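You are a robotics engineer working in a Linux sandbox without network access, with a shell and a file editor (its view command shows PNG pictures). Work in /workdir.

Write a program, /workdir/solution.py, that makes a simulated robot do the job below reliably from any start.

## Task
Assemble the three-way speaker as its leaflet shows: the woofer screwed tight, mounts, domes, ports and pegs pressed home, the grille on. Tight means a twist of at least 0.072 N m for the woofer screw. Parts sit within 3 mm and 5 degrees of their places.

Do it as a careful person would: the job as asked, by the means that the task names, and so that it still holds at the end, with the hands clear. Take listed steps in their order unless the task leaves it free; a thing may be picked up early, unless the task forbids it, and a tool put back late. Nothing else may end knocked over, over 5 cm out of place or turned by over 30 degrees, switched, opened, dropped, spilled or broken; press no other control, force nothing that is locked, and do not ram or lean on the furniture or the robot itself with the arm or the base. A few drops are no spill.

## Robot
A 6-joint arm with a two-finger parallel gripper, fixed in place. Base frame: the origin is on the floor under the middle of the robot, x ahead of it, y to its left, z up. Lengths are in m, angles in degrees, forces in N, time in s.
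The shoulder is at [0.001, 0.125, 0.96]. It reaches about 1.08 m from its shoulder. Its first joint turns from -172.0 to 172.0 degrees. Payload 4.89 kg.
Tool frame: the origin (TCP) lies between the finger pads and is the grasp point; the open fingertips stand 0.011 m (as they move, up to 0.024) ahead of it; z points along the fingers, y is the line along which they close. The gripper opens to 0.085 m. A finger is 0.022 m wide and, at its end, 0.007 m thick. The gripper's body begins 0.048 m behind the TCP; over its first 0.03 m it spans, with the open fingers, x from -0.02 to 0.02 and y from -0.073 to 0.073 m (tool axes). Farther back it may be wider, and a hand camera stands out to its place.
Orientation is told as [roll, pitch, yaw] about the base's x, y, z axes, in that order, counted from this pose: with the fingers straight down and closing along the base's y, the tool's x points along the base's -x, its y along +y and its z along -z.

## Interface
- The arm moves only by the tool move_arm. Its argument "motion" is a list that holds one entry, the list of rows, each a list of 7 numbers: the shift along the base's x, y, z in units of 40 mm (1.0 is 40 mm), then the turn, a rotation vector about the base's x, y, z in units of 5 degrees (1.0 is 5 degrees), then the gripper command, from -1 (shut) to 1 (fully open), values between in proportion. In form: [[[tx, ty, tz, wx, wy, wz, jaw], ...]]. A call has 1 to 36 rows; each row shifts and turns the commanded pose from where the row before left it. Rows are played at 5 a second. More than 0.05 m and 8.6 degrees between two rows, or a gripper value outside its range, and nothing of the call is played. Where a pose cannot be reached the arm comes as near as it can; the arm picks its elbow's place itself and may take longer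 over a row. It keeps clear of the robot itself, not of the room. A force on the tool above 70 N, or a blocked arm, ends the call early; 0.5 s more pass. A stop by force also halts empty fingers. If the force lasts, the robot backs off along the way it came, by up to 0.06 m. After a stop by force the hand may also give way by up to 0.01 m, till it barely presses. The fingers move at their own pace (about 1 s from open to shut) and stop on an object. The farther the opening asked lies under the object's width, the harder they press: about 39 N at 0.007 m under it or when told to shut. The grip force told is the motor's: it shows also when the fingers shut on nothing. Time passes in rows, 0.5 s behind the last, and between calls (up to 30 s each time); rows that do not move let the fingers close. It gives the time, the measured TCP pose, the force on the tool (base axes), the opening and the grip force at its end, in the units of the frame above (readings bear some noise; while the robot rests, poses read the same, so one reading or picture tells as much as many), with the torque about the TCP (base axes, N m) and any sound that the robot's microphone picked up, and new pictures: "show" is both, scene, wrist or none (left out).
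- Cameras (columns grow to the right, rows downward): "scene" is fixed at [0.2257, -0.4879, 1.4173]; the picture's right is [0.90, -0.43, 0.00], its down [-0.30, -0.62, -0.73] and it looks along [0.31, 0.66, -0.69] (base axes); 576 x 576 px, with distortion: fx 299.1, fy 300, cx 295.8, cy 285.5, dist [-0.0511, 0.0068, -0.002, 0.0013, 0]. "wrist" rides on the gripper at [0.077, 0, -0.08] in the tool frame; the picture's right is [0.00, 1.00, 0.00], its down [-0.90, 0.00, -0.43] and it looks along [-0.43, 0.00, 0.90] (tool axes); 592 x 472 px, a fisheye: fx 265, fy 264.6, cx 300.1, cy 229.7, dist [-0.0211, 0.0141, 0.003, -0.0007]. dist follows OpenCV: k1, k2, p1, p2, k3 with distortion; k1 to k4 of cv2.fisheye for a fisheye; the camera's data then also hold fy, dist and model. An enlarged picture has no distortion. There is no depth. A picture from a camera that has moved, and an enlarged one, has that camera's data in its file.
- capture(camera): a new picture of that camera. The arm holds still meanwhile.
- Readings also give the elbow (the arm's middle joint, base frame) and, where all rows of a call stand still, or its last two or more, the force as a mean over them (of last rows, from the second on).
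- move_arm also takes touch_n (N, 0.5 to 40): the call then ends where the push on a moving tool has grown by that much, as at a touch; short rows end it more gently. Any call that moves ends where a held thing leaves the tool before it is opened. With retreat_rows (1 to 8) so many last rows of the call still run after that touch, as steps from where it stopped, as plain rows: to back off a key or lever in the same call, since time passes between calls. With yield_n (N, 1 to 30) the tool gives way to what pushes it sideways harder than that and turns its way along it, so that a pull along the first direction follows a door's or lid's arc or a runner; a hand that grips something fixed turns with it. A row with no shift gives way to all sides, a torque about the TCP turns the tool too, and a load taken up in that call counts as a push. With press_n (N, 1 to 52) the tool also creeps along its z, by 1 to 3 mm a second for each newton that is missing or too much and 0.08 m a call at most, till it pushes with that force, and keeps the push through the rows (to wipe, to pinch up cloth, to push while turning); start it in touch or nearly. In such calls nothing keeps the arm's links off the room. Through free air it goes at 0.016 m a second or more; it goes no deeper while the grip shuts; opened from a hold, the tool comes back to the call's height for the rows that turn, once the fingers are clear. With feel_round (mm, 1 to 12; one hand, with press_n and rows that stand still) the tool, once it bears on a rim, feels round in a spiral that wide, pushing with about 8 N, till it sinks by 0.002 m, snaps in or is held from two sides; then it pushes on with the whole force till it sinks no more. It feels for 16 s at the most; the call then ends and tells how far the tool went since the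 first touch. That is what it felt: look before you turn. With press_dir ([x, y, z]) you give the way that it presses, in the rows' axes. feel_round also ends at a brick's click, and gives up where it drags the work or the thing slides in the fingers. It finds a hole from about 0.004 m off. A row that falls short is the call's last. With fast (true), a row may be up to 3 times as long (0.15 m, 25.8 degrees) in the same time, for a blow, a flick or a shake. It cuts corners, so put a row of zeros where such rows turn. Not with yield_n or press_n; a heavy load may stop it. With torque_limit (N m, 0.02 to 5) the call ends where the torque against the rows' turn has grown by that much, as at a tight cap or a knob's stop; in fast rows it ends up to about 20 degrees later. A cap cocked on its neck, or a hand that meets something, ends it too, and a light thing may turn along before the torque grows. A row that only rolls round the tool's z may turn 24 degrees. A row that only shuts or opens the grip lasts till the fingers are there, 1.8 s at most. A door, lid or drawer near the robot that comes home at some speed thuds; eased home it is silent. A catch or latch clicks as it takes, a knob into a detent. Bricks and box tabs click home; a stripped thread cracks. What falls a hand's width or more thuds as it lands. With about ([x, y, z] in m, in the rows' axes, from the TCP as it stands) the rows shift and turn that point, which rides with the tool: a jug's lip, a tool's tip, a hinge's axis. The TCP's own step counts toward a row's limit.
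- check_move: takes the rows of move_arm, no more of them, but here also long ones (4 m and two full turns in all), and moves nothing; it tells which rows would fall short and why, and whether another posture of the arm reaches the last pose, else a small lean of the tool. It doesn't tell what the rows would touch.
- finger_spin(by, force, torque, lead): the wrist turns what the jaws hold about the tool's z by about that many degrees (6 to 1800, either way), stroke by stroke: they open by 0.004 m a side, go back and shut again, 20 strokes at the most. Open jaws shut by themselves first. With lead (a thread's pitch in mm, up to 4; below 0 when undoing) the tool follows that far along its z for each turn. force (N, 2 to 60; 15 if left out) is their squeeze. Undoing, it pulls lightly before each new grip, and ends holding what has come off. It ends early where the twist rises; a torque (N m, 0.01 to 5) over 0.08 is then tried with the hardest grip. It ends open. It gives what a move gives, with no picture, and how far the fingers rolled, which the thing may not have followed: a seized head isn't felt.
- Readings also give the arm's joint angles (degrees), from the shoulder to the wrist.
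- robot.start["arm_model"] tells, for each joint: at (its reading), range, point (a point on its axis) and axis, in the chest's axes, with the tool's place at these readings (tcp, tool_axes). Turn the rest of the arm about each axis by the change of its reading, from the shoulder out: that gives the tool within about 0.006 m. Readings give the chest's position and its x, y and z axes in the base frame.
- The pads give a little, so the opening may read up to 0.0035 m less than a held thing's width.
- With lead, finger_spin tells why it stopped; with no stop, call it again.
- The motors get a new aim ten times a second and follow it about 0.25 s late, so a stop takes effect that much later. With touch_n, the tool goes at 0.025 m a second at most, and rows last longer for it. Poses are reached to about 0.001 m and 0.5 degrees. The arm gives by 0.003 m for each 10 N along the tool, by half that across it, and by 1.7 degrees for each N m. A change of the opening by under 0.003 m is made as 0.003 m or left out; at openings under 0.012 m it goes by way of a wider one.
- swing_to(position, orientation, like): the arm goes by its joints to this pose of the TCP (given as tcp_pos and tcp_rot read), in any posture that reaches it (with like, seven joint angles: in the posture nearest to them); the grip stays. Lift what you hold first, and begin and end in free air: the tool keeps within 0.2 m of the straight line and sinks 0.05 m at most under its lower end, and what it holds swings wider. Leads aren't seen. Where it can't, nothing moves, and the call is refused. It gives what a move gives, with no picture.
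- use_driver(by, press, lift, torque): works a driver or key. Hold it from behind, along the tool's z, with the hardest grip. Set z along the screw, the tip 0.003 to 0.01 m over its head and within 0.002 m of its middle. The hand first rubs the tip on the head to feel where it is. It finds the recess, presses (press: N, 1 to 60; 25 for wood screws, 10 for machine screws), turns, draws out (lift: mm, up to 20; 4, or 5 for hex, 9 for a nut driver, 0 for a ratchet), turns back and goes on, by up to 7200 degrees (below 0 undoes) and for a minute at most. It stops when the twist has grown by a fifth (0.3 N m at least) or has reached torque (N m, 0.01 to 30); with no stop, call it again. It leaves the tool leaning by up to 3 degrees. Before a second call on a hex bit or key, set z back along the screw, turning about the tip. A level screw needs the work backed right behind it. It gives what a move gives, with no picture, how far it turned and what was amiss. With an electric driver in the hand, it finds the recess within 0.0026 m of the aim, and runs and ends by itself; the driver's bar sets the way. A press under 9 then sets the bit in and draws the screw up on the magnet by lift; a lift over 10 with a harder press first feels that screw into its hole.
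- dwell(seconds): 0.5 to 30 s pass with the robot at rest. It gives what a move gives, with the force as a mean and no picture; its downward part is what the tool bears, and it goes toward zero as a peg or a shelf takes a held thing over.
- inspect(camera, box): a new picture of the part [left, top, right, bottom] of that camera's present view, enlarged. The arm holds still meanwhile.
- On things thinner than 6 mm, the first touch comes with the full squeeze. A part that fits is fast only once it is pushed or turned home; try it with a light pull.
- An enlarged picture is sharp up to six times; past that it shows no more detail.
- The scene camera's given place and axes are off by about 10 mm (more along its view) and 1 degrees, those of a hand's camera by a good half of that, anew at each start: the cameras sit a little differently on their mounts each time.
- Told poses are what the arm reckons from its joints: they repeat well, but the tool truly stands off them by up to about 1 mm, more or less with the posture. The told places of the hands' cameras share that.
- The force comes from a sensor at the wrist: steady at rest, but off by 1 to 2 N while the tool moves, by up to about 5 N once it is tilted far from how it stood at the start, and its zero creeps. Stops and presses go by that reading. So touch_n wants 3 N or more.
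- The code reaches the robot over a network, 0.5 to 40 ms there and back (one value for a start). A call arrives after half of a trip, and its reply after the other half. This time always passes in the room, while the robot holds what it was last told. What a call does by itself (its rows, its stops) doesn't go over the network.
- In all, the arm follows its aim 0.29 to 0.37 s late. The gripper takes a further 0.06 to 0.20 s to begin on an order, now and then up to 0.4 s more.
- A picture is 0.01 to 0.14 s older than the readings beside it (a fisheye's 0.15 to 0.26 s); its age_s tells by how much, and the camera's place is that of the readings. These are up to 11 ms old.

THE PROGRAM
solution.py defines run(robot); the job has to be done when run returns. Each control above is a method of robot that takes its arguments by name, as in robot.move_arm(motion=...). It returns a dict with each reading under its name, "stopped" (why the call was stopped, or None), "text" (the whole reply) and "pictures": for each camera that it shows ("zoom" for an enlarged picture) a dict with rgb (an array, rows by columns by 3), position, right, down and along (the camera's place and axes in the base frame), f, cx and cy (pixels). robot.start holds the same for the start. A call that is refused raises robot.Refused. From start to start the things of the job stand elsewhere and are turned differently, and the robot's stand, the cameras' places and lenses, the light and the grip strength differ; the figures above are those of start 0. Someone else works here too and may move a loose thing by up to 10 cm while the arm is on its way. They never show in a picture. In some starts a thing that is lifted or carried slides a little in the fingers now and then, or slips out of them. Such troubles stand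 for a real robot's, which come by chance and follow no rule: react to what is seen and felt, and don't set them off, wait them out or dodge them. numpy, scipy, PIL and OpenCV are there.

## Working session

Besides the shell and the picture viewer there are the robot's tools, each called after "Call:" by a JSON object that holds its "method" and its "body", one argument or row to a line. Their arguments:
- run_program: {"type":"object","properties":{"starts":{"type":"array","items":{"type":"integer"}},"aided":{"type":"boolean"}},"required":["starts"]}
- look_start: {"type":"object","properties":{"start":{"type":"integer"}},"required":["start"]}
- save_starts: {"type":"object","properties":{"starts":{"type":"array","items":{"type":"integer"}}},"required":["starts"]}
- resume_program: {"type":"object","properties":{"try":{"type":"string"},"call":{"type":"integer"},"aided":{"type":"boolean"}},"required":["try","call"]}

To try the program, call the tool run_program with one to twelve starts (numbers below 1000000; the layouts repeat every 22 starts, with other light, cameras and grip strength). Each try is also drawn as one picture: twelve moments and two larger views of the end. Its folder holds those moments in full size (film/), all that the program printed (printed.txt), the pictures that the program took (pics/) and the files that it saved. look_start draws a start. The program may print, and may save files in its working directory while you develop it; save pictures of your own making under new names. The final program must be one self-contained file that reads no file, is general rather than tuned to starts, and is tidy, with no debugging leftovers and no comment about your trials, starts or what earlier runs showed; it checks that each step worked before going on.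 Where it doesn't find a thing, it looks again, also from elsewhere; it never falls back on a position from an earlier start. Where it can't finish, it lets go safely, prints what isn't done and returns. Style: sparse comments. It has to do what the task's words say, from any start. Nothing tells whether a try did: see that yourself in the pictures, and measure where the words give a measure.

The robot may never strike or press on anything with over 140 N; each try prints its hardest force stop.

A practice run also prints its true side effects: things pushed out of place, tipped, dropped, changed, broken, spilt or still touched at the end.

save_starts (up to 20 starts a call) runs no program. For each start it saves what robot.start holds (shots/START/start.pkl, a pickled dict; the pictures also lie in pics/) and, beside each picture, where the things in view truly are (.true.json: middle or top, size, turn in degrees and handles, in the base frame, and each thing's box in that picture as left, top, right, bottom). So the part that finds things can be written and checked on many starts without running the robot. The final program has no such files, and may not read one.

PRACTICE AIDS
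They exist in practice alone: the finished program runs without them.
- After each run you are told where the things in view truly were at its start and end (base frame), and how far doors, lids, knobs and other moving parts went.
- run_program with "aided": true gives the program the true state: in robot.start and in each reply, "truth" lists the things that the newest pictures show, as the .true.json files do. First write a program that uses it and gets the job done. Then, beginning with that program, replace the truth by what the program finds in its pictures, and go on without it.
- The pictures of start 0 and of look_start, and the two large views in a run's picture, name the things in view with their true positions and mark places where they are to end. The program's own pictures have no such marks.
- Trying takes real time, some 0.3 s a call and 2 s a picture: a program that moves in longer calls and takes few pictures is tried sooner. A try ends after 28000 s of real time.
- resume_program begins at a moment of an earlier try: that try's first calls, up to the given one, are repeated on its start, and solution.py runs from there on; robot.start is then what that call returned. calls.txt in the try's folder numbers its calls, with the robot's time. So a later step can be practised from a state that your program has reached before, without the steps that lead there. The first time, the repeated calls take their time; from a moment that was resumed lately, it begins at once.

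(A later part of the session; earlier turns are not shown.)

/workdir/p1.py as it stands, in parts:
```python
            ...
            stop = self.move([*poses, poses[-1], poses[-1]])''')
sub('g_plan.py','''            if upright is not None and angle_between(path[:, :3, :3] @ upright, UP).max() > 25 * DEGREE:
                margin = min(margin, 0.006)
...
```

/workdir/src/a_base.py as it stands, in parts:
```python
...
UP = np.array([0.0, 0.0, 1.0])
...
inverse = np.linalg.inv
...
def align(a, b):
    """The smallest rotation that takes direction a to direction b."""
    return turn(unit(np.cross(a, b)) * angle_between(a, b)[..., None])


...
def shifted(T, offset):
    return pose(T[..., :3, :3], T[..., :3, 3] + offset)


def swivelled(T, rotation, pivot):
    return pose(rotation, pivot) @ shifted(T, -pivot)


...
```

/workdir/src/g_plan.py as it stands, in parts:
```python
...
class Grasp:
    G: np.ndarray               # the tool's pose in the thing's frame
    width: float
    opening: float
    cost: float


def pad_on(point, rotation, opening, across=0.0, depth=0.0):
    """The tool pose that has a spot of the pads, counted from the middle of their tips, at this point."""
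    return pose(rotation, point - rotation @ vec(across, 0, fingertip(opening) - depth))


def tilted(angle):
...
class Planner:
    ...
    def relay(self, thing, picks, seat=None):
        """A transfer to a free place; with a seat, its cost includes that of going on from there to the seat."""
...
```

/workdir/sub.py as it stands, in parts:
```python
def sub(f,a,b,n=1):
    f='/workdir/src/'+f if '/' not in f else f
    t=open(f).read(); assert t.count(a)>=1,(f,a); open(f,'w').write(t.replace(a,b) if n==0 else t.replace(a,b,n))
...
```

```bash
cd /workdir; cat src/i_job.py
```

```text
# ---------------------------------------------------------------- looking over the bench

class Survey:
    """The first look round, from above everything that can stand on the bench."""
    HEADROOM = 0.285
    # The camera's place (outward, leftward, above the cabinet) and the side of the hand that it is turned to.
    STATIONS = [(-0.06, 0, 0.34, -40), (-0.08, -0.17, 0.32, -100), (-0.1, 0, 0.42, 180), (-0.22, 0, 0.32, 180),
                (-0.08, 0.17, 0.32, 100), (-0.06, 0, 0.34, 40)]

    def __init__(self, arm):
        self.arm, self.base = arm, arm.kinematics.base
        self.ceiling, self.wides, self.zooms = max(arm.T[2, 3], 1.05), [], []

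    def visit(self, target, offset, side):
        arm, inward = self.arm, unit(level(self.base - target))
        for back in np.arange(0, 0.4, 0.02):
            eye = target + offset + back * inward
            tool = pose(axes(target - eye, heading(side - math.pi / 2)), eye) @ inverse(CAMERA_MOUNT)
            start, tool = (shifted(T, UP * max(self.ceiling - lowest_point(T, MAX_OPENING), 0)) for T in (arm.T, tool))
            if arm.kinematics.solve(tool)[1]:
                arm.glide(arm.kinematics.path([arm.T, start, tool]))
                return True
        return False

    def record(self, target, offset, side):
        if self.visit(target, offset, side):
            self.wides.append(self.arm.wide())
            self.zooms.append(self.arm.zoom(target, 0.175))

    def spot_cabinet(self, view):
        self.arm.lens.tint = mat_tint([{"rgb": view.rgb}])
        for guess, quality in cabinet_poses(view)[:3]:
            if quality > 0.4:
                zoom = self.arm.zoom(apply(guess, UP * CABINET.shape.height), 0.2)
                T, quality = max((fit(CABINET.shape, guess @ spun(half_turn), [zoom], on_plane(0.004, 0.02, 0.008))
                                  for half_turn in (0, math.pi)), key=second)
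                if quality > 0.65:
                    return T
        return None

    def find_cabinet(self):
        T, ahead = self.spot_cabinet(self.arm.wide()), azimuth(self.arm.T[:3, 3] - self.base)
        for bearing in ahead + vec(0, 30, -30, 60, -60, 15, -15, 90, -90) * DEGREE:
            way = heading(bearing)
            if T is None and self.visit(self.base + 0.8 * way - 0.2 * UP, 0.5 * UP - 0.28 * way, bearing + math.pi):
                T = self.spot_cabinet(self.arm.wide())
        if T is None:
            raise Trouble("the cabinet was not found")
        return T

    def run(self):
        T = self.find_cabinet()
        self.ceiling = T[2, 3] + self.HEADROOM
        top = apply(T, UP * CABINET.shape.height)
        ahead = azimuth(top - self.base)
        for out, left, up, side in self.STATIONS:
            self.record(top, turn(UP * ahead) @ vec(out, left, up), ahead + side * DEGREE)
        self.arm.lens.tint = mat_tint([{"rgb": view.rgb} for view in self.wides])
        T = calibrate(self.zooms + self.wides, CABINET.shape, T, 0.012)
        bench = Bench(Thing(CABINET, T), self.base, self.wides)
        for tile in bench.tiles():
            way, far = unit(level(tile - self.base)), norm(level(tile - self.base)) > 0.8
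            offset, side = (UP * 0.43, 35) if far else (UP * 0.41 - 0.06 * way, 180)
            self.record(tile, offset, azimuth(way) + side * DEGREE)
        views = self.zooms + self.wides
        bench = Bench(Thing(CABINET, calibrate(views, CABINET.shape, T, 0.003)), self.base, self.wides)
        bench.detect([GRILLE, *BLOCKS], views)
        bench.detect(PARTS, views)
        bench.carve(views)
        return bench, views


# ---------------------------------------------------------------- the job

class Job:
    TRIES = 12

    def __init__(self, robot):
        self.arm, self.setbacks = Arm(robot), (Trouble, robot.Refused)
        self.bench = self.planner = None
        self.held = self.grasp = self.G = None
        self.last_seen, self.tried, self.cabinet_checked = [], [], False

    # Getting about and looking

    def cargo(self):
        """The things to leave out of clearance checks, and the points of what is held in the tool's frame."""
        if not self.held:
            return (), None
        skin = self.held.kind.shape.skin
        return [self.held], apply(inverse(self.G), skin[::len(skin) // 300 + 1])

    def travel(self, B, opening=None):
        arm = self.arm
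        opening = arm.opening if opening is None else opening
        arm.grip(min(opening, arm.opening))
        upright = self.G[2, :3] if self.held and self.held.kind.shape.symmetry else None
        arm.glide(self.planner.route(arm.T, B, round(arm.width, 3), *self.cargo(), upright))
        arm.grip(opening)

    def face(self, target, distance, opening=None, unlike=()):
        """Brings the camera to where it has a clear view of the target."""
        width = round(self.arm.width, 3) if opening is None else opening
        self.travel(self.planner.viewpoint(target, distance, self.arm.T, width, *self.cargo(), unlike), opening)

    def survey(self):
        self.bench, views = Survey(self.arm).run()
        self.planner = Planner(self.arm.kinematics, self.bench)
        DEBUG("survey", [(t.kind.name, t.centre) for t in self.bench.things], self.arm.lens.correction[:3, 3])
        self.gauge_height(views)

    def gauge_height(self, views):
        """Touches the cabinet's top, and brings the camera into agreement with the fingertips."""
        arm, bench, opening = self.arm, self.bench, 0.02
        spots = apply(bench.cabinet.T, [(0.015, y, CABINET.shape.height) for y in (0.056, -0.056)])
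        tool = self.planner.bearing(spun(SPINS, spots[:, None]).reshape(-1, 4, 4), opening, arm.T)
        self.travel(shifted(tool, UP * 0.05), opening)
        views = [*views, arm.wide(), arm.zoom(bench.cabinet.centre + UP * 0.038, 0.13)]
        left = arm.lower(shifted(tool, -UP * 0.009), 4, gently=(0.014, 0.0))
        height = lowest_point(arm.T, opening) - CABINET.shape.height
        arm.shift(UP * 0.05)
        if not left or abs(height - bench.top) > 0.007:
            raise Trouble("the cabinet's top was not felt where it was seen")
        T = calibrate(views, CABINET.shape, bench.cabinet.T, 0.003, height)
        DEBUG("height", height - bench.top, arm.lens.correction[:3, 3] * 1000, rotvec_of(arm.lens.correction[:3, :3]) / DEGREE, arm.lens.gain, arm.lens.mount[:3, 3] * 1000)
        for thing in bench.things:
            thing.T = shifted(thing.T, UP * (height - bench.top))
        bench.cabinet.T, bench.top = T, height

    def look_over(self, place, distance):
        """Pictures of a patch of the bench."""
        target = level(place) + UP * (self.bench.board_under(place[None])[0] + 0.01)
        with suppress(Trouble):
            self.face(target, distance, MAX_OPENING)
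        return [self.arm.zoom(target, 0.15), self.arm.wide()]

    def close_up(self, thing, margin):
        radius = 1.5 * thing.kind.shape.radius + margin
        return self.arm.wide() if thing.kind is GRILLE else self.arm.zoom(thing.centre, radius)

    def verify(self, thing):
        """Looks at a thing from three sides, and tells whether it is there."""
        centre, views = thing.centre, []
        for _ in range(3):
            with suppress(Trouble):
                self.face(centre, 0.19 + 1.2 * thing.kind.shape.radius, unlike=[view.eye for view in views])
                views.append(self.close_up(thing, 0.025))
        thing.views = views[-2:]
        return len(views) > 1 and self.bench.fit_anyhow(thing, views)

    def adopt(self, candidates, count, least=-math.inf):
        """Verifies so many of the likeliest candidates till one is there; places tried before count for less."""
        def near(thing, places):
            reach = 0.008 + 0.4 * min(thing.kind.shape.radius, 0.04)
            return sum(norm(level(thing.centre - place)) < reach for place in places)

        first = len(self.tried)
        for thing, score in sorted(((thing, score - 0.4 * near(thing, self.tried)) for thing, score in candidates),
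                                   key=second, reverse=True):
            if score > least and len(self.tried) < first + count and not near(thing, self.tried[first:]):
                self.tried.append(thing.centre)
                self.bench.things.append(thing)
                if self.verify(thing):
                    self.bench.unclutter([thing])
                    return True
                self.bench.things.remove(thing)
        return False

    def look_for(self, kind, places, origin):
        """Looks at one place after the other until a missing part shows; then at what might be one, however it lies."""
        bench, suspects = self.bench, []
        for place in places if bench.missing(kind) else ():
            views = self.look_over(place, 0.4 if kind is GRILLE else 0.3)
            if self.adopt(bench.matches(kind, views), 2, 0.4):
                return True
            suspects += [(thing, score - min(norm(level(thing.centre - origin)), 0.25))
                         for thing, score in bench.suspects(kind, views)]
        return self.adopt(suspects, 3 + len(places) // 3)

    def review(self, place):
        """Finds the loose parts round a place anew if they have been moved."""
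        bench, views = self.bench, self.look_over(place, 0.33)
        for thing in [thing for kind in PARTS for thing in bench.loose(kind)]:
            shown = bench.best_views(thing, views, 1)
            if shown and norm(thing.centre - place) < 0.14 + thing.kind.shape.radius:
                if bench.refit(thing, shown, 0.0015, 0.02)[1] < (0.18 if thing.kind is SCREW else 0.35):
                    DEBUG("review: gone", thing.kind.name, thing.centre)
                    bench.things.remove(thing)
        bench.detect(PARTS, views)

    def search(self, kind):
        """Looks for a lost part where it was last seen, and over the whole bench if no other is at hand."""
        bench, places, self.last_seen = self.bench, self.last_seen, []
        origin = [bench.cabinet.centre, *places][-1]
        self.look_for(kind, places, origin)
        tiles = sorted(bench.tiles(), key=lambda tile: norm(tile - origin))
        if not bench.loose(kind) and not self.look_for(kind, [*tiles, bench.cabinet.centre], origin):
            raise Trouble(f"no loose {kind.name} was found", tries=4)

    def forget(self, thing):
        self.bench.things.remove(thing)
        self.last_seen.append(thing.centre)

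    def examine(self, thing):
        """Corrects the pose of a loose thing from where the camera is, and from the last pictures of it."""
        views = [self.close_up(thing, 0.012), *thing.views]
        T, quality = self.bench.refit(thing, views, 0.002, min(0.08, 0.004 / thing.kind.shape.radius), afresh=True)
        DEBUG.fit("examine", thing, T, quality, views)
        if quality < (0.24 if thing.kind is SCREW else 0.42):
            self.forget(thing)
            raise Trouble(f"the {thing.kind.name} is not where it was")
        thing.T, thing.views = T, views[:2]

    def register(self, views):
        """Corrects the cabinet's pose from close pictures of it and of the woofer in it."""
        bench, before = self.bench, self.bench.cabinet.T
        woofers = [woofer for woofer in bench.seated(WOOFER) if bench.seated(SCREW) or self.held]
        group = Group([(thing.kind.shape, inverse(before) @ thing.T) for thing in [bench.cabinet, *woofers]])
        covers = [thing for thing in bench.things if thing.seat is not None or thing is self.held]
        for slide in (0.001, 0.004):
            T, quality = fit(group, before, views, on_plane(slide, 5 * slide, 0.0007), covers)
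            DEBUG.fit("register", bench.cabinet, T, quality, views, shape=group)
            if quality > 0.55:
                bench.move_cabinet(T)
                return
        if not self.cabinet_checked and (quality < 0.35 or gap(T, before)[0] > 0.0015):
            self.refind_cabinet()
            self.cabinet_checked = gap(bench.cabinet.T, before)[0] < 0.0015
            raise Trouble("the cabinet was not made out")

    def refind_cabinet(self):
        bench = self.bench
        self.arm.shift(UP * 0.04)
        self.face(bench.cabinet.centre + UP * 0.04, 0.34)
        view, before, fits = self.arm.wide(), bench.cabinet.T, []
        seen = sorted(sightings(CABINET, 0, view, lambda spots: np.full(spots.shape[:-1], bench.top)), key=second)
        guesses = [T @ spun(half_turn) for T, _ in seen[-3:] for half_turn in (0, math.pi)]
        for T in [before] + [T for T in guesses if gap(T, before)[1] < math.pi / 2 or not bench.seated(WOOFER)]:
            bench.move_cabinet(T)
            covers = [thing for thing in bench.things if thing.seat is not None or thing is self.held]
            fits.append(fit(CABINET.shape, T, [view], on_plane(0.008, 0.05, 0.001), covers))
        T, quality = max(fits, key=second)
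        bench.move_cabinet(T if quality > 0.5 else before)

    def regauge(self, views):
        """Finds how the held thing sits in the fingers."""
        thing, tool = self.held, self.arm.T
        shape, closing = thing.kind.shape, tool[:3, 1]
        thing.T = tool @ inverse(self.G)
        ray, grip = unit(thing.centre - views[0].eye), apply(thing.T, UP * thing.kind.grips[0][0])
        across = unit(np.cross(closing, ray))
        fits = []
        for doubt, (slide, swing) in enumerate(((0.001, 0.008), (0.0015, 0.05), (0.004, 0.22))):
            depth = slide * (0.15 if thing.kind is SCREW else 1)
            twists = freedoms([across * slide, ray * depth, closing * 0.0004],
                              [closing * swing, across * 0.02, ray * 0.02])
            T, quality = fit(shape, thing.T, views, twists, self.bench.neighbours(thing), grip)
            DEBUG.fit("regauge", thing, T, quality, views)
            fits.append((T, quality - 0.06 * doubt))
            if quality > 0.75:
                break
        T, quality = max(fits, key=second)
        if quality < (0.25 if thing.kind is SCREW else 0.4):
            self.park()
            raise Trouble(f"the {thing.kind.name} was not made out in the fingers")
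        thing.T, self.G = T, inverse(T) @ tool

    def study(self, kind, seat):
        """Close pictures of a seat, which correct the poses of the cabinet and of what is held."""
        mouth = apply(self.bench.cabinet.T, seat + UP * kind.travel)
        views = [self.arm.wide() if kind is GRILLE else self.arm.zoom(mouth + UP * 0.01, 0.1)]
        if kind.shape.width < 0.02:
            views.insert(0, self.arm.zoom(mouth + UP * (0.008 + kind.shape.height / 3), 0.025 + kind.shape.height / 2))
        if self.held:
            self.regauge(views)
        self.register(views)
        return views

    def sight(self, thing):
        """Looks at a part in its hole; gives how far it stands above its seat, or None if it is not there."""
        kind, bench = thing.kind, self.bench
        views = self.study(kind, thing.seat)
        cabinet, play = bench.cabinet.T, 0.06 if kind is PEG else np.clip(0.001 / kind.shape.radius, 0.02, 0.03)
< truncated lines 286-308 >
...   if rise is None:
            self.forget(thing)
            raise Trouble(f"the {thing.kind.name} is not in its place")
        return rise

    @property
    def eye(self):
        return (self.arm.T @ self.arm.lens.mount)[:3, 3]

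    # Taking and putting down

    def pick(self, thing, seat, patience):
        """Takes a thing for this seat; gives the pose in which to put it down on the way, if any."""
        arm = self.arm
        if self.bench.perched(thing) and not thing.views and not self.verify(thing):
            self.forget(thing)
            raise Trouble(f"the {thing.kind.name} is not where it was")
        for _ in range(3):
            plan, direct = self.planner.course(thing, seat, arm.T, patience)
            if not plan:
                self.dislodge(thing, seat)
                raise Trouble(f"the {thing.kind.name} could not be taken where it was")
            DEBUG("plan", thing.kind.name, "direct", direct, DEBUG.plan(plan))
            (grasp, _, thing.T), before = plan[0], plan[0][2]
            self.grasp = grasp
            self.travel(shifted(before @ grasp.G, HOVER * way_out(before @ grasp.G)), grasp.opening)
            self.examine(thing)
            shift, angle = gap(before, thing.T)
            if shift < 0.004 and angle < 0.12:
                break
        else:
            self.forget(thing)
            raise Trouble(f"the {thing.kind.name} does not lie still")
        tool, thing.views = thing.T @ grasp.G, []
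        way, air = way_out(tool), lowest_point(tool, grasp.opening) - self.bench.top
        to_bench = thing.kind is SCREW and air < 0.001
        left = arm.lower(shifted(tool, -UP * 0.0015 * to_bench), 4, way)
        if left > 0.0035:
            arm.shift(way * 0.03)
            self.review(thing.centre)
            raise Trouble(f"the fingers met something over the {thing.kind.name}")
        miss = tool[:3, :3].T @ (arm.T[:3, 3] - tool[:3, 3] if not (to_bench and left) else
                                 level(arm.T[:3, 3] - tool[:3, 3]) - UP * air)
        arm.grip(0.0)
        DEBUG("grip", thing.kind.name, "width", arm.width, "miss", miss * 1000, "left", left * 1000, "air", air * 1000)
        if not direct and 0.003 < arm.width < grasp.width - 0.0036:
            grasp = Grasp(grasp.G, arm.width, grasp.opening, 0)
        if abs(arm.width - grasp.width) > 0.0036:
            arm.grip(grasp.opening)
            arm.shift(way * HOVER)
            self.forget(thing)
            raise Trouble(f"the {thing.kind.name} was not gripped")
        self.held, self.grasp, self.G = thing, grasp, grasp.G @ pose(position=miss * (1, 0, 1))
        arm.shift(way * HOVER)
        return None if direct else plan[2]

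    def sweep(self, start, end, force):
        """Pushes with the shut fingers from one pose toward the other."""
        arm = self.arm
        self.travel(shifted(start, UP * HOVER), 0.0)
        if not arm.lower(start, 4):
            arm.move(straight(start, end, 0.004), touch_n=force)
            arm.shift(0.003 * unit((start - end)[:3, 3]))
        arm.shift(UP * HOVER)

    def dislodge(self, thing, seat):
        """Looks closer at a thing that the fingers cannot get at, and makes room round it if that is still so."""
        arm, eyes = self.arm, []
        for _ in range(2):
            self.face(thing.centre, 0.2, unlike=eyes)
            self.examine(thing)
            self.bench.trim(arm.zoom(thing.centre, 0.1))
            eyes.append(self.eye)
        if self.planner.course(thing, seat, arm.T, 0)[0]:
            return
        tools = self.planner.nudge(thing, arm.T)
        DEBUG("nudge", tools and (tools[1] - tools[0])[:3, 3])
        if tools:
            self.sweep(*tools, 25)
            self.refind_cabinet()
            DEBUG("nudged", self.bench.cabinet.centre - self.planner.home)
            return
        try:
            start, end = self.planner.shove(thing, arm.T)
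            self.sweep(start, end, 6)
            thing.T = shifted(thing.T, (end - start)[:3, 3])
        finally:
            self.forget(thing)

    def release(self, rise):
        arm, thing = self.arm, self.held
        thing.T, self.held = arm.T @ inverse(self.G), None
        arm.grip(self.grasp.opening)
        arm.shift(way_out(arm.T) * rise)

    def put_down(self, T):
        thing, tool = self.held, T @ self.G
        self.travel(shifted(tool, way_out(tool) * 0.03))
        self.arm.lower(shifted(tool, -UP * 0.002), 4, way_out(tool))
        self.release(0.05)
        thing.T = shifted(T, UP * (self.bench.top + 0.0005 - apply(T, thing.kind.shape.skin)[:, 2].min()))

    def park(self):
        thing = self.held
        plan = self.planner.relay(thing, [(Grasp(self.G, self.grasp.width, self.grasp.opening, 0), 0, thing.T)])
        plan = plan or self.planner.relay(thing, [(self.grasp, 0, thing.T)])
        if not plan:
            raise Trouble(f"there is no place to put the {thing.kind.name} down")
        self.put_down(plan[2])

    def fetch(self, kind, seat):
        """Takes a part so that it can be put into its seat, by way of a better place where need be."""
        thing = self.choose(kind, seat)
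        for patience in (0.6, 2.0, 9.0):
            target = self.pick(thing, seat, patience)
            if target is None:
                return
            self.put_down(target)
        raise Trouble(f"the {kind.name} cannot be brought to its place")

    def choose(self, kind, seat):
        """The loose part that is easiest to bring to this seat; those that may roll go first."""
        def rank(thing):
            plan = self.planner.direct(thing, seat, self.arm.T)
            cost = plan[1] if plan else 20 if self.planner.picks(thing, self.arm.T) else 40
            return cost - 200 * (thing.centre[2] - self.bench.top)

        loose = self.bench.loose(kind)
        return min(loose, key=rank) if len(loose) > 1 else loose[0]

    # Fitting

    def insert(self, seat):
        """Puts the held part into its hole and lets go."""
        arm, bench, thing = self.arm, self.bench, self.held
        kind = thing.kind
        plan = self.planner.transfer(thing, [(self.grasp, 0, thing.T)], *self.planner.seatings(kind, seat))
        if not plan:
            self.park()
            raise Trouble(f"the {kind.name} has to be taken anew")
        goal = inverse(bench.cabinet.T) @ plan[2]
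        mouth = seat[2] + kind.travel - goal[2, 3]
        if kind is SCREW:
            holes = apply(inverse(bench.cabinet.T) @ bench.seated(WOOFER)[0].T, Woofer.HOLES)
            goal = shifted(goal, 0.6 * level(min(holes - seat, key=norm)))

        def tool(rise):
            return shifted(bench.cabinet.T @ goal, UP * rise) @ self.G

        def depth():
            return mouth - (arm.T - tool(0))[2, 3]

        for feeling_radius in (3, 4, 5):
            self.travel(tool(mouth + 0.018))
            self.study(kind, seat)
            shift, angle = gap(self.G, self.grasp.G)
            if angle > 0.15 or shift > 0.006:
                self.grasp = Grasp(self.G, self.grasp.width, self.grasp.opening, 0)
                raise Trouble(f"the {kind.name} slid in the fingers")
            if kind is WOOFER and arm.lower(tool(0.003), 6) == 0:
                self.study(kind, seat)
            beyond = 0.004 if kind is PEG else 0.001 if kind.release == (0.0,) else 0.0
            arm.lower(tool(-beyond), 6, gently=(mouth + beyond + 0.003, mouth - 0.008))
            DEBUG("insert", kind.name, "depth", depth() * 1000, "of", mouth * 1000, "off", (arm.T - tool(0))[:3, 3] * 1000, arm.reply["ft_force"])
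            deep_enough = depth() > (kind.entry if kind is PEG else mouth - 0.0015)
            doubt = 0.0 if deep_enough or arm.feel(6 if kind is SCREW else 10, feeling_radius) else 0.005
            DEBUG("felt", depth() * 1000, "off", (arm.T - tool(0))[:3, 3] * 1000, gap(arm.T, tool(0))[1] / DEGREE, doubt) if not deep_enough else None
            if depth() > kind.entry + doubt:
                if kind is PEG:
                    arm.lower(shifted(arm.aim, -UP * 0.014), 12, gently=(0.014, 0.0))
                    DEBUG("driven", depth() * 1000, arm.reply["ft_force"], arm.reply.get("heard"))
                self.release(0.025 + kind.shape.height / 3)
                thing.seat = seat
                return thing
            arm.shift(UP * (depth() + 0.016))
        self.park()
        raise Trouble(f"the {kind.name} does not go into its hole")

    def press(self, thing):
        """Presses a part home with the fingertips; a peg's pin is gripped first, which sets the peg upright."""
        arm, bench, kind = self.arm, self.bench, thing.kind
        height, opening = kind.straddle
        for force in (15, 30) if kind is GRILLE else (36, 48):
            local = inverse(bench.cabinet.T) @ thing.T
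            rise, lean = max(local[2, 3] - thing.seat[2], 0), level(local[:3, 2]) * (kind is PEG)
            frames = bench.cabinet.T @ pose(position=thing.seat + UP * height) @ symmetries(kind.shape)
            askew = 60 * np.abs(symmetries(kind.shape)[:, :3, 0] @ lean)
            goal = inverse(bench.cabinet.T) @ self.planner.bearing(frames, opening, arm.T, [thing], askew)
            self.travel(shifted(bench.cabinet.T @ goal, UP * (rise + kind.shape.height - height + 0.012)), opening)
            self.study(kind, thing.seat)
            arm.lower(shifted(bench.cabinet.T @ goal, UP * (rise + 0.003 * (kind is PEG))), 6, gently=(0.003, 0.0))
            arm.grip(0.0 if kind is PEG else opening)
            snapped = arm.push(force)
            arm.grip(opening)
            arm.shift(UP * 0.035)
            if snapped:
                thing.T = shifted(thing.T, -UP * rise)
                DEBUG.later_look(self, thing)
                return
            rise = self.confirm(thing)
            if rise < 0.0014 and kind is GRILLE:
                return
        if rise > (0.0024 if kind is GRILLE else 0.0014):
            raise Trouble(f"the {kind.name} does not go home")

    def tighten(self, screw):
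        arm, bench, opening = self.arm, self.bench, Ratchet.OPENING
        foot = apply(bench.cabinet.T, screw.seat + UP * SCREW.travel)
        start, sweep = self.planner.stroke(screw, foot, opening)
        self.travel(shifted(start, UP * 0.025), opening)
        self.confirm(screw)
        DEBUG("tighten: sweep", sweep / DEGREE, "lean", angle_between(start[:3, 2], -UP) / DEGREE)
        moved = apply(bench.cabinet.T, screw.seat + UP * SCREW.travel) - foot
        start, foot = shifted(start, moved), foot + moved
        self.travel(shifted(start, UP * 0.025), opening)
        tight = 0 < arm.lower(shifted(start, -UP * 0.005), 4, gently=(0.008, 0.0)) < 0.007
        DEBUG("floor", (arm.T - start)[:3, 3] * 1000, arm.reply["ft_force"])
        tight = tight and Ratchet(arm, shifted(start, UP * (arm.T - start)[2, 3]), foot).tighten(sweep)
        arm.grip(opening)
        arm.shift(UP * 0.025)
        screw.T = bench.cabinet.T @ pose(position=screw.seat + UP * (0 if tight else 0.002))
        if self.confirm(screw) > 0.0018 or not tight:
            raise Trouble("the screw is not tight")

    def align_woofer(self, woofer):
        """Makes sure that the screws can pass through the woofer's frame into their holes."""
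        holes = apply(inverse(self.bench.cabinet.T) @ woofer.T, Woofer.HOLES)[:, :2]
        worst = max(norm(holes - vec(*hole) / 1000).min() for hole in SCREW_HOLES)
        DEBUG("woofer holes", worst * 1000)
        if worst > 0.0009:
            woofer.seat = None
            raise Trouble("the woofer's holes are not over the cabinet's")

    # The steps

    def recover(self):
        arm = self.arm
        if self.grasp:
            self.planner.spurned.append(self.grasp)
        if self.held and abs(arm.width - self.grasp.width) > min(0.004, self.grasp.width / 2):
            self.held.T = arm.T @ inverse(self.G)
            self.forget(self.held)
            self.held = None
            arm.grip(self.grasp.opening)

    def persist(self, step, *arguments):
        tries = self.TRIES
        while tries > 0:
            try:
                return step(*arguments)
            except self.setbacks as trouble:
                tries -= getattr(trouble, "tries", 2)
                print(f"{trouble}; trying again" if tries > 0 else trouble)
                DEBUG("TROUBLE", trouble)
                self.recover()
        raise Trouble("giving up")

    def place(self, kind, seat):
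        """Sees to it that a part stands in this seat's hole; gives that part."""
        thing = next((thing for thing in self.bench.seated(kind) if thing.seat is seat), None)
        if not thing and not self.held:
            self.search(kind)
            thing = next((thing for thing in self.bench.loose(kind) if self.bench.stands_in(thing, seat)), None)
        if thing:
            thing.seat = seat
        else:
            if not self.held:
                self.fetch(kind, seat)
            thing = self.insert(seat)
            thing.T = self.bench.cabinet.T @ pose(position=seat + UP * (0.0045 if kind is SCREW else 0.002)) @ pose(
                axes(UP, self.bench.cabinet.T[:3, :3].T @ thing.T[:3, 0]))
            self.confirm(thing)
            if kind is WOOFER:
                self.align_woofer(thing)
        return thing

    def steps(self):
        """(what it achieves, action, kind, seat) in the leaflet's order."""
        def screw_down(kind, seat):
            self.tighten(self.place(kind, seat))

        def press_home(kind, seat):
            self.press(self.place(kind, seat))

        stages = [("seated", self.place, WOOFER), ("set in", self.place, SCREW), ("tight", screw_down, SCREW)]
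        stages += [("home", press_home, kind) for kind in (*MOUNTS, *DOMES, PORT, PEG, GRILLE)]
        seats = {kind: list(np.array(kind.seats) / 1000) for kind in PARTS}
        return [(f"{kind.name}{f' {k + 1}' if kind.count > 1 else ''} {state}", action, kind, seat)
                for state, action, kind in stages for k, seat in enumerate(seats[kind])]

    def withdraw(self):
        if self.held:
            self.park()
        if self.planner:
            self.face(self.bench.cabinet.centre, 0.4)

    def work(self, steps):
        try:
            if not self.bench:
                self.persist(self.survey)
            while steps:
                DEBUG("=====", steps[0][0])
                self.cabinet_checked, self.grasp, self.planner.spurned, self.tried = False, None, [], []
                self.persist(*steps[0][1:])
                steps.pop(0)
                DEBUG.checkpoint(self, steps)
            print("The speaker is assembled.")
        except self.setbacks:
            print("Not done:", ", ".join(step[0] for step in steps))
        with suppress(*self.setbacks):
            self.withdraw()


def run(robot):
    job = Job(robot)
    DEBUG.begin(job)
    job.work(job.steps())
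```

```bash
cd /workdir; cat src/a_base.py; sed -n 283,312p src/i_job.py; cat sub.py; cat build.py
```

```text
"""Assembles the three-way speaker: woofer, screws, mounts, domes, ports, pegs and grille, in that order."""
import math
from contextlib import suppress
from dataclasses import dataclass, field
from functools import cache, cached_property, lru_cache
from itertools import product
from operator import itemgetter

import cv2
import numpy as np
from scipy import ndimage
from scipy.cluster.vq import kmeans2
from scipy.optimize import least_squares
from scipy.spatial.transform import Rotation

UP = np.array([0.0, 0.0, 1.0])
FINGERS_DOWN = np.diag([-1.0, 1.0, -1.0])
MAX_OPENING = 0.085
DEGREE = math.pi / 180
second = itemgetter(1)
inverse = np.linalg.inv


class Trouble(Exception):
    """A step that did not work out and may be tried again."""

    def __init__(self, message, tries=1):
        super().__init__(message)
        self.tries = tries


# ---------------------------------------------------------------- geometry

def vec(*values):
    return np.array(values, float)


def dot(a, b):
    return np.einsum("...i,...i->...", a, b)


def norm(v):
    return np.sqrt(dot(v, v))


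def unit(v):
    return v / np.maximum(norm(v), 1e-12)[..., None]


def level(v):
    return v * vec(1, 1, 0)


def ramp(value, zero, one):
    return np.clip((value - zero) / (one - zero), 0, 1)


def turn(rotvec):
    return Rotation.from_rotvec(rotvec).as_matrix()


def rotvec_of(matrix):
    return Rotation.from_matrix(matrix).as_rotvec()


def heading(angle):
    return np.stack([np.cos(angle), np.sin(angle), np.zeros_like(angle)], -1)


def azimuth(v):
    return np.arctan2(v[..., 1], v[..., 0])


def wrap(angle, period=2 * math.pi):
    return (angle + period / 2) % period - period / 2


def angle_between(a, b):
    return np.arccos(np.clip(dot(unit(a), unit(b)), -1, 1))


def align(a, b):
    """The smallest rotation that takes direction a to direction b."""
    return turn(unit(np.cross(a, b)) * angle_between(a, b)[..., None])


def pose(rotation=np.eye(3), position=np.zeros(3)):
    T = np.zeros(np.broadcast_shapes(np.shape(rotation)[:-2], np.shape(position)[:-1]) + (4, 4))
    T[..., :3, :3], T[..., :3, 3], T[..., 3, 3] = rotation, position, 1
    return T


def spun(angle, position=np.zeros(3)):
    return pose(turn(np.multiply.outer(angle, UP)), position)


def apply(T, points):
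    """Points moved by one pose, or by each of many poses."""
    points = np.asarray(points, float)
    offset = T[..., None, :3, 3] if T.ndim > 2 and points.ndim > 1 else T[..., :3, 3]
    return points @ np.swapaxes(T[..., :3, :3], -1, -2) + offset


def shifted(T, offset):
    return pose(T[..., :3, :3], T[..., :3, 3] + offset)


def swivelled(T, rotation, pivot):
    return pose(rotation, pivot) @ shifted(T, -pivot)


def axes(z, x):
    """The rotation with this z axis and an x axis as near to the given one as can be."""
    z = unit(z)
    x = unit(x - z * dot(x, z)[..., None])
    return np.stack(np.broadcast_arrays(x, np.cross(z, x), z), -1)


def between(A, B, shares):
    rotation = turn(np.multiply.outer(shares, rotvec_of(B[:3, :3] @ A[:3, :3].T))) @ A[:3, :3]
    return pose(rotation, A[:3, 3] + np.multiply.outer(shares, B[:3, 3] - A[:3, 3]))


def gap(A, B):
    cosine = ((A[..., :3, :3] * B[..., :3, :3]).sum((-1, -2)) - 1) / 2
    return norm(B[..., :3, 3] - A[..., :3, 3]), np.arccos(np.clip(cosine, -1, 1))


def lookup(image, uv, border=0.0):
    """Bilinear samples of an image at pixel positions of any shape."""
    flat = np.clip(uv.reshape(-1, 2), -9, 9999).astype(np.float32)
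    count = len(flat)
    flat = np.concatenate([flat, np.zeros((256 - count % 256, 2), np.float32)]).reshape(-1, 256, 2)
    values = cv2.remap(image, flat, None, cv2.INTER_LINEAR, borderValue=(border,) * 4)
    return values.reshape(-1, *image.shape[2:])[:count].reshape(uv.shape[:-1] + image.shape[2:])
        kind, bench = thing.kind, self.bench
        views = self.study(kind, thing.seat)
        cabinet, play = bench.cabinet.T, 0.06 if kind is PEG else np.clip(0.001 / kind.shape.radius, 0.02, 0.03)
        mouth = apply(cabinet, thing.seat + UP * kind.travel)
        twists = on_plane(0.0005, 0.01, 0.003, np.eye(3)[:2] * play)
        upright = cabinet @ pose(axes(UP, cabinet[:3, :3].T @ thing.T[:3, 0]), thing.seat)
        T, quality = thing.T, 0.0
        for guess in [thing.T] + [shifted(upright, UP * rise) for rise in np.arange(0, kind.travel - 0.001, 0.004)]:
            if quality < 0.68:
                T, quality = max((T, quality), fit(kind.shape, guess, views, twists, bench.neighbours(thing), mouth),
                                 key=second)
        rise, astray = (T - upright)[2, 3], norm(apply(inverse(T), mouth)[:2])
        DEBUG.fit("sight", thing, T, quality, views, "rise", round(rise * 1000, 2), "astray", round(astray * 1000, 2), "tilt", (inverse(cabinet) @ T)[:2, 2] / DEGREE)
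        highest = kind.travel - (0.0025 if kind is PEG else 0.0005)
        if quality < (0.3 if kind is SCREW else 0.42) or astray > 0.0025 or not -0.003 < rise < highest:
            return None
        thing.T = T
        return rise

    def confirm(self, thing):
        rise = self.sight(thing)
        if rise is None:
            self.face(thing.centre + UP * thing.kind.shape.height / 2, 0.12 + thing.kind.shape.radius,
                      unlike=[self.eye])
            rise = self.sight(thing)
        if rise is None:
            self.forget(thing)
            raise Trouble(f"the {thing.kind.name} is not in its place")
        return rise

def sub(f,a,b,n=1):
    f='/workdir/src/'+f if '/' not in f else f
    t=open(f).read(); assert t.count(a)>=1,(f,a); open(f,'w').write(t.replace(a,b) if n==0 else t.replace(a,b,n))
def between(f,a,b,new):
    f='/workdir/src/'+f if '/' not in f else f
    t=open(f).read(); i=t.index(a); j=t.index(b,i+1) if b else len(t); open(f,'w').write(t[:i]+new+t[j:])
import glob,sys,re
text=''.join(open(f).read() for f in sorted(glob.glob('/workdir/src/[a-w]_*.py')))
if 'final' in sys.argv:
    text=''.join(l for l in text.splitlines(True) if not l.lstrip().startswith('DEBUG'))
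    assert 'DEBUG' not in text
else:
    text=text.replace("\nUP = ","\nimport sys; sys.path.insert(0,'/workdir'); from dbg import DEBUG\nUP = ",1)
    for a in sys.argv[1:]: text+=open(a).read()
open('/workdir/solution.py','w').write(text); compile(text,'solution.py','exec')
```

```bash
cd /workdir; cat src/h_drive.py; cat src/d_kit.py
```

```text
# ---------------------------------------------------------------- driving the arm

def straight(A, B, step=0.045):
    shift, angle = gap(A, B)
    count = max(math.ceil(max(shift / step, angle / (8 * DEGREE))), 1)
    return list(between(A, B, np.arange(1, count + 1) / count))


class Arm:
    def __init__(self, robot):
        self.robot, self.kinematics = robot, Kinematics(robot.start)
        self.lens, self.opening = Lens(mat_tint([robot.start["pictures"]["wrist"]])), MAX_OPENING
        self.biases, self.mount_readings = [np.zeros(3)], []
        self.read(robot.start)
        self.fisheye = self.view(robot.start["pictures"]["wrist"])
        self.aim = self.T

    def read(self, reply):
        self.reply, self.width = reply, round(float(np.clip(reply["grip_width"], 0, MAX_OPENING)), 4)
        rotation = Rotation.from_euler("xyz", reply["tcp_rot"], degrees=True).as_matrix() @ FINGERS_DOWN
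        self.T = pose(rotation, reply["tcp_pos"] + np.median(self.biases[-25:], 0))

    def view(self, picture):
        view = View(picture, self.lens)
        if len(self.biases) < 36:
            self.locate_camera(view)
        hide_hand(view, self.width)
        self.T = view.told @ inverse(self.lens.mount)
        self.biases.append(self.T[:3, 3] - self.reply["tcp_pos"])
        DEBUG.keep(picture, self)
        return view

    def locate_camera(self, view):
        """Tells a shift of the camera on the hand from a bias of the pose readings, which does not turn with it."""
        tool = view.told @ inverse(CAMERA_MOUNT)
        self.mount_readings.append(np.column_stack([tool[:3, :3], np.eye(3), tool[:3, 3] - self.reply["tcp_pos"]]))
        system = np.vstack([*self.mount_readings, 0.1 * np.eye(3, 7, 3)])
        shift = np.linalg.lstsq(system[:, :6], system[:, 6], rcond=None)[0][:3]
        self.lens.mount = shifted(CAMERA_MOUNT, shift * (norm(shift) > 0.0007))

    def wide(self):
        return self.view(self.robot.capture(camera="wrist")["pictures"]["wrist"])

    def zoom(self, point, radius):
        self.fisheye.told = self.T @ self.lens.mount
        rim = self.fisheye.project(point + radius * heading(np.arange(4) * math.pi / 2) @ self.fisheye.told[:3, :3].T)
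        size = vec(*self.fisheye.clear.shape[::-1]) - 1
        low = np.clip(rim.min(0), 0, size - 40)
        box = np.r_[low, np.clip(rim.max(0), low + 40, size)]
        return self.view(self.robot.inspect(camera="wrist", box=box.round().astype(int).tolist())["pictures"]["zoom"])

    def move(self, poses, **guards):
        """Plays a row for each pose; gives the reason for a stop."""
        for first in range(0, len(poses), 36):
            chain = np.array([self.aim, *poses[first:first + 36]])
            turns = rotvec_of(chain[1:, :3, :3] @ np.swapaxes(chain[:-1, :3, :3], 1, 2))
            jaws = np.full(len(turns), np.clip(2 * self.opening / MAX_OPENING - 1, -1, 1))
            rows = np.column_stack([np.diff(chain[:, :3, 3], axis=0) / 0.04, turns / (5 * DEGREE), jaws])
            self.read(self.robot.move_arm(motion=[rows.round(5).tolist()], **guards))
            DEBUG.move(self, chain, guards)
            # Rows go on from the arm's own aim, about which its true pose scatters; a stop resets that aim.
            shift, angle = gap(self.T, chain[-1])
            astray = self.reply["stopped"] or shift > 0.0013 or angle > DEGREE
            self.aim = self.T if astray else between(chain[-1], self.T, 0.3 * (np.abs(rows[:, :6]).max() > 1e-4))
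            if astray:
                break
        return self.reply["stopped"]

    def glide(self, poses):
        """Moves through free air and comes to rest."""
        for _ in range(4 + len(poses) // 36):
            stop = self.move([*poses, poses[-1], poses[-1]])
            # Open fingers that have only borne on a part are also told that it has left them.
            if stop and not ("left the tool" in stop and self.opening > 0):
                raise Trouble(stop.split(";")[0])
            shifts, angles = gap(np.array(poses), self.T)
            if not stop and shifts[-1] < 0.003 and angles[-1] < 0.05:
                return
            nearest = (shifts + 0.1 * angles).argmin()
            poses = [*straight(self.aim, poses[nearest]), *poses[nearest + 1:]]
        self.kinematics.refused.append(self.kinematics.solve(poses[-1])[0])
        raise Trouble("the arm fell short")

    def settle(self, B, weights, tolerance):
        """Aims at B again until the tool is that near, along the axes that count."""
        for _ in range(4):
            if norm((self.T - B)[:3, 3] * weights) > tolerance:
                self.move([B])

    def shift(self, offset):
        self.glide(straight(self.aim, shifted(self.aim, offset)))

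    def lower(self, B, force, way=UP, gently=(0.006, 0.0)):
        """Comes down to B along `way`, gently between two heights over it; gives the distance left at a touch."""
        height = max((self.aim - B)[:3, 3] @ way, 0.001)
        above, high, low = (shifted(B, way * rise) for rise in np.clip((height, *gently), 0, height))
        poses = straight(self.aim, above) + straight(above, high, 0.02) + straight(high, low, 0.0015)
        stop = self.move([*poses, *straight(low, B, 0.02)], touch_n=force)
        return max((self.T - B)[:3, 3] @ way, 1e-6) if stop else 0.0

    def feel(self, force, radius):
        """Feels round, so many mm wide, for the hole on whose rim the held part bears; tells whether it sank in."""
        stop = self.move([self.aim] * 5, press_n=force, press_dir=[0, 0, -1], feel_round=radius)
        DEBUG("feel", self.reply["text"].replace("\n", " ")[:400])
        return "sank" in str(stop) or "snap" in str(self.reply.get("heard"))

    def push(self, force):
        """Presses straight down; tells whether something snapped home."""
        self.move([self.aim] * 7, press_n=force, press_dir=[0, 0, -1])
        DEBUG("push", self.reply.get("heard"), self.width, self.reply["ft_force"])
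        return "snap" in str(self.reply.get("heard"))

    def grip(self, opening):
        if abs(opening - self.opening) > 0.001:
            self.opening = opening
            self.move([self.aim])


class Ratchet:
    """Turns a screw with the fingertips, stroke by stroke, just clear of the face that its head closes on."""
    OPENING, LEAD, CLEARANCE, STEP = 0.016, 0.0008, 0.0004, 23 * DEGREE

    def __init__(self, arm, start, foot):
        self.arm, self.start, self.foot = arm, start, foot
        self.angle = 0.0

    def poses(self, first, last, step, rise):
        turns = turn(np.outer(np.linspace(first, last, math.ceil(abs(last - first) / step) + 1), -UP))
        return shifted(swivelled(self.start, turns, self.foot), UP * rise)

    def stroke(self, angle, torque, step=STEP):
        """Takes a new grip and turns, drawn down by the thread; tells whether the screw withstood that torque."""
        arm, rise = self.arm, self.CLEARANCE + self.LEAD * angle / (2 * math.pi)
        back, forth = self.poses(self.angle, 0, self.STEP, rise), self.poses(0, angle, step, rise)
        arm.opening = self.OPENING
        arm.move([arm.aim, *back], fast=True)
        arm.settle(forth[0], UP, 0.00026)
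        arm.opening = 0.0
        stop = arm.move(forth @ inverse(forth[0]) @ arm.aim, torque_limit=torque, fast=True)
        turned = -azimuth((arm.T[:3, :3] @ self.start[:3, :3].T)[:, 0])
        self.angle = max((turned + 0.1) % (2 * math.pi) - 0.1, 0.0)
        arm.aim = arm.aim if stop else shifted(forth[-1], -UP * self.LEAD * angle / (2 * math.pi))
        DEBUG("stroke", round(self.angle / DEGREE), "of", round(angle / DEGREE), torque, stop and stop[:40], arm.width, "clear", (arm.T[2, 3] - self.start[2, 3]) * 1000, "M", arm.reply["moment"], "F", arm.reply["ft_force"], arm.reply.get("heard"))
        return "torque" in str(stop) and self.gripping and arm.T[2, 3] > self.start[2, 3] + 0.0001

    @property
    def gripping(self):
        return abs(self.arm.width - SCREW.shape.width) < 0.002

    def tighten(self, sweep):
        """Runs the screw in and turns it hard; tells whether it then stands the twist that counts as tight."""
        short, slowly = min(sweep, 36 * DEGREE), 4 * DEGREE
        for _ in range(math.ceil(8 * 2 * math.pi / sweep)):
            if not self.stroke(sweep, 0.07) and self.gripping:
                continue
            if self.stroke(short, 0.08, slowly):
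                self.stroke(short, 0.115, slowly)
                if self.stroke(short, 0.08, slowly):
                    return True
            if not self.gripping:
                break
        return False


# ---------------------------------------------------------------- the kit

@dataclass(eq=False)
class Kind:
    name: str
    shape: Shape
    colour: str
    count: int = 1
    seats: list = ()            # where it ends up, in mm in the cabinet's frame
    travel: float = 0.0         # from the mouth of its hole to its seat
    entry: float = 0.0          # how deep in its hole it stands by itself
    release: tuple = ()         # how far above its seat it may be let go, best first
    grips: tuple = ()           # (height along its axis, width there)
    straddle: tuple = ()        # (height, opening) at which the fingertips bear on it
    spare_grips: tuple = ()     # these serve only to move it

    @cached_property
    def rests(self):
        """The poses in which it can rest on a level surface; the first is how it is laid out."""
        if not isinstance(self.shape, Lathe):
            return [pose()]
        lying, inverted = self.shape.lying(), pose(FINGERS_DOWN, UP * self.shape.height)
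        return [lying, pose(), inverted] if self.shape.height > self.shape.width else [pose(), lying, inverted]


def cup(body, flange, bore, height):
    return Lathe((0, 0), (body - 1, 0), (body, 1), (body, height - 6), (flange, height - 6), (flange, height),
                 (bore, height), (bore, 3), (0, 3))


def dome(body, flange, recess, height):
    return Lathe((0, 0), (body - 1, 0), (body, 1), (body, height - 8), (flange, height - 8), (flange, height - 1),
                 (flange - 1, height), (recess, height), (recess - 1.5, height - 1.5), (0, height - 1.5))


def block(length, pitch, radius):
    return Board((length, 37, 20), [(pitch * (k - 1.5), 0, radius) for k in range(4)])


PEG_HOLES = [(126 * sx, 66 * sy) for sx, sy in CORNERS]
SCREW_HOLES = [(-62 + 37 * sx, 37 * sy) for sx, sy in CORNERS]
PORT_HOLES = [(68, 49), (68, -49)]
CABINET_HOLES = ([(x, y, 4.1) for x, y in PEG_HOLES] + [(x, y, 2.5) for x, y in SCREW_HOLES]
                 + [(x, y, 13.1) for x, y in PORT_HOLES] + [(-62, 0, 38.2), (24, 0, 26.1), (100, 0, 18.1)])

CABINET = Kind("cabinet", Board((280, 160, 76), CABINET_HOLES, symmetry=1), "wood")
BLOCKS = [Kind("peg block", block(172, 42, 4.4), "wood"), Kind("screw block", block(141, 34, 2.8), "wood")]
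WOOFER = Kind("woofer", Woofer(), "grey", 1, [(-62, 0, 32.5)], 0.0435, 0.041, (0.0,), [(0.056, 0.02)])
SCREW = Kind("screw", Lathe((0, 0), (1.8, 0), (2.4, 0.6), (2.4, 16), (4.5, 16), (4.5, 18.9), (3.3, 20.1), (0, 20.1)),
             "steel", 4, [(x, y, 64) for x, y in SCREW_HOLES], 0.016, 0.004, (0.0085, 0.0105), [(0.0172, 0.009)], (),
             [(0.004, 0.0048)])
MOUNTS = [Kind("midrange mount", cup(26, 30, 23, 40), "black", 1, [(24, 0, 42)], 0.034, 0.012, (0.003, 0.012),
               [(0.038, 0.06)], (0.040, 0.042), [(0.008, 0.052)]),
          Kind("tweeter mount", cup(18, 22, 15, 30), "black", 1, [(100, 0, 52)], 0.024, 0.01, (0.003, 0.012),
               [(0.028, 0.044)], (0.030, 0.028), [(0.008, 0.036)])]
DOMES = [Kind("midrange dome", dome(22.5, 28, 17, 34), "grey", 1, [(24, 0, 56)], 0.026, 0.01, (0.003, 0.012),
              [(0.031, 0.056)], (0.034, 0.037), [(0.006, 0.045)]),
         Kind("tweeter dome", dome(14.5, 20, 12, 24), "grey", 1, [(100, 0, 66)], 0.016, 0.006, (0.003, 0.008),
              [(0.021, 0.04)], (0.024, 0.025), [(0.005, 0.029)])]
PORT = Kind("port", Lathe((10, 0), (12, 0), (13, 1), (13, 45), (17.5, 45), (17.5, 53), (10, 53)), "grey", 2,
            [(x, y, 31) for x, y in PORT_HOLES], 0.045, 0.015, (0.003, 0.012, 0.022), [(0.049, 0.035)], (0.053, 0.02),
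            [(0.012, 0.026), (0.028, 0.026)])
PEG = Kind("peg", Lathe((0, 0), (3.1, 0), (3.9, 0.8), (3.9, 10), (6.9, 10), (6.9, 40), (2.9, 40), (2.9, 48), (1.2, 51),
                        (0, 51)),
           "brass", 4, [(x, y, 66) for x, y in PEG_HOLES], 0.010, 0.003, (0.003,), [(0.026, 0.0138), (0.034, 0.0138)],
           (0.040, 0.02), [(0.017, 0.0138), (0.004, 0.0078), (0.045, 0.0058)])
GRILLE = Kind("grille", Board((280, 160, 10), [(x, y, 3.3) for x, y in PEG_HOLES],
                              [(0, 29.3 * k, 112, 10.3) for k in range(-2, 3)]),
              "walnut", 1, [(0, 0, 106)], 0.011, 0.0085, (0.0,), [(0.006, 0.038)], (0.010, 0.022))
PARTS = [WOOFER, SCREW, *MOUNTS, *DOMES, PORT, PEG, GRILLE]


@dataclass(eq=False)
class Thing:
    kind: Kind
    T: np.ndarray
    seat: np.ndarray = None     # its seat in the cabinet's frame, once it is in its hole
    views: list = ()            # the last pictures of it, as long as it has not been touched

    @property
    def centre(self):
        return apply(self.T, self.kind.shape.middle)

    @property
    def skin(self):
        return apply(self.T, self.kind.shape.skin)

    @property
    def lying(self):
        return abs(self.T[2, 2]) < 0.7

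    def distance(self, points):
        return self.kind.shape.distance(apply(inverse(self.T), points))

    def unhidden(self, points, eye):
        ray = unit(eye - points)
        keep = norm(np.cross(self.centre - points, ray)) > self.kind.shape.radius
        if not keep.all():
            keep[~keep] = self.kind.shape.unhidden(apply(inverse(self.T), points[~keep]), apply(inverse(self.T), eye))
        return keep
```

```bash
cd /workdir; cat > /tmp/ed.py <<'EOF'
from sub import *
sub('g_plan.py','''    opening: float
    cost: float

''','''    opening: float
    cost: float = 0.0

    def squared(self, shape, width):
        """What has become of the grasp when a part that was taken askew has swung square to the pads."""
        G = swivelled(self.G, align(UP - self.G[:3, 1] * self.G[2, 1], UP), shape.middle)
        return Grasp(shifted(G, -G[:3, 1] * (G[:3, 3] @ G[:3, 1])), width, self.opening)

''')
sub('i_job.py','''        if not direct and 0.003 < arm.width < grasp.width - 0.0036:
            grasp = Grasp(grasp.G, arm.width, grasp.opening, 0)
''','''        if abs(grasp.G[2, 1]) > 0.1 and 0.003 < arm.width < thing.kind.shape.width + 0.001:
            grasp = grasp.squared(thing.kind.shape, arm.width)
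            thing.T = tool @ inverse(grasp.G)
            plan = self.planner.relay(thing, [(grasp, 0, thing.T)], seat) or plan
        elif not direct and 0.003 < arm.width < grasp.width - 0.0036:
            grasp = Grasp(grasp.G, arm.width, grasp.opening)
''')
sub('i_job.py','self.grasp.opening, 0)','self.grasp.opening)',0)
EOF
python3 /tmp/ed.py 2>&1 || (cp /tmp/ed.py ./_ed.py && python3 _ed.py); grep -n "Grasp(" src/*.py; cat t92.py; cat resume.py
```

```text
src/g_plan.py:27:        return Grasp(shifted(G, -G[:3, 1] * (G[:3, 3] @ G[:3, 1])), width, self.opening)
src/g_plan.py:89:        found += [Grasp(G, width, opening, cost + slack_cost + spot[2])
src/i_job.py:358:            grasp = Grasp(grasp.G, arm.width, grasp.opening)
src/i_job.py:416:        plan = self.planner.relay(thing, [(Grasp(self.G, self.grasp.width, self.grasp.opening), 0, thing.T)])
src/i_job.py:469:                self.grasp = Grasp(self.G, self.grasp.width, self.grasp.opening)
from cases import *
t0=time.time(); print(len(grasps(SCREW,True)),time.time()-t0)
for run,nn,n,w,plan in cases()+[('050_start126',16,38,0,''),('050_start126',17,26,0,''),('046_start110',17,37,0,''),('046_start114',17,41,0,'')]:
    try: b,kin,pl,t,A,views=situation(run,nn,n)
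    except Exception as e: continue
    if t.centre[2]>0.73: continue
    t0=time.time(); P=pl.picks(t,A,True); s=''
    if P:
        g,c,T=P[0]; tool=T@g.G
        s=f'cost {c:.2f} grasp {g.cost:.2f} w {g.width*1000:.0f}/{g.opening*1000:.0f} skew {np.degrees(np.arccos(abs(unit(level(T[:3,2]))@tool[:3,1]))):.0f} lean {angle_between(tool[:3,2],-UP)/DEGREE:.0f} air {1000*(lowest_point(tool,g.width)-b.top):.1f}'
    print(run,n,w,plan[:50].ljust(50),s,round(time.time()-t0,1),flush=True)
"resume.py RUN NN [steps to do]: builds solution.py so that it goes on from that checkpoint; prints the call number."
import sys,pickle,os,subprocess,re
run,nn=sys.argv[1],int(sys.argv[2]); todo=sys.argv[3] if len(sys.argv)>3 else ':'
exp='/workdir/'+sys.argv[4] if len(sys.argv)>4 else '/none'
d=f'/workdir/runs/{run}'; S=run.split('start')[1]
st=f'{d}/start.pkl' if os.path.exists(f'{d}/start.pkl') else f'/workdir/shots/{S}/start.pkl'
state=pickle.load(open(f'{d}/state{nn:02d}.pkl','rb'))
open('/tmp/shim.py','w').write(f'''

def run(robot):
    import pickle,os
    class Proxy:
        start=pickle.load(open({st!r},'rb'))
        def __getattr__(s,k): return getattr(robot,k)
    job=Job(Proxy()); steps=job.steps(); arm=job.arm
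    s=pickle.load(open('{d}/state{nn:02d}.pkl','rb'))
    arm.lens.tint,arm.lens.correction,arm.lens.gain=s['lens']; arm.biases=s['biases']; arm.lens.mount=s.get('mount',CAMERA_MOUNT); arm.opening=s['opening']
    arm.read(robot.dwell(seconds=0.5)); arm.aim=arm.T
    kinds={{k.name:k for k in [CABINET,*BLOCKS,*PARTS]}}
    b=object.__new__(Bench); b.things=[]
    for name,T,seat in s['things']:
        if seat is not None: seat=min((x[3] for x in steps if x[2].name==name),key=lambda x:norm(x-seat))
        b.things.append(Thing(kinds[name],T,seat))
    b.cabinet=b.things[0]; b.base=arm.kinematics.base; b.top=s['top']; b.frame=s['frame']; b.depth=s['depth']
    
    b.filled=np.unpackbits(s['bits'])[:np.prod(s['shape'])].reshape(s['shape']).astype(bool); b.measure_clutter()
    job.bench=b; job.planner=Planner(arm.kinematics,b)
    DEBUG.begin(job)
    if os.path.exists({exp!r}): exec(open({exp!r}).read(),dict(globals(),job=job,arm=arm,bench=b,robot=robot)); return
    job.work(steps[-s['left']:], slice(*[int(x) if x else None for x in {todo!r}.split(':')]))
''')
subprocess.run(['python3','build.py','/tmp/shim.py'])
t=open('solution.py').read()
t=t.replace("def work(self, steps):","def work(self, steps, part=slice(None)):\n        later=steps[part.stop:] if part.stop else []; steps=steps[part]; DEBUG.later=len(later)")
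open('solution.py','w').write(t)
print([l.strip() for l in open(f'{d}/calls.txt') if re.match(r'\d+ [\d.]+ s',l) and abs(float(l.split()[1])-state['time'])<0.11], state['time'])
```

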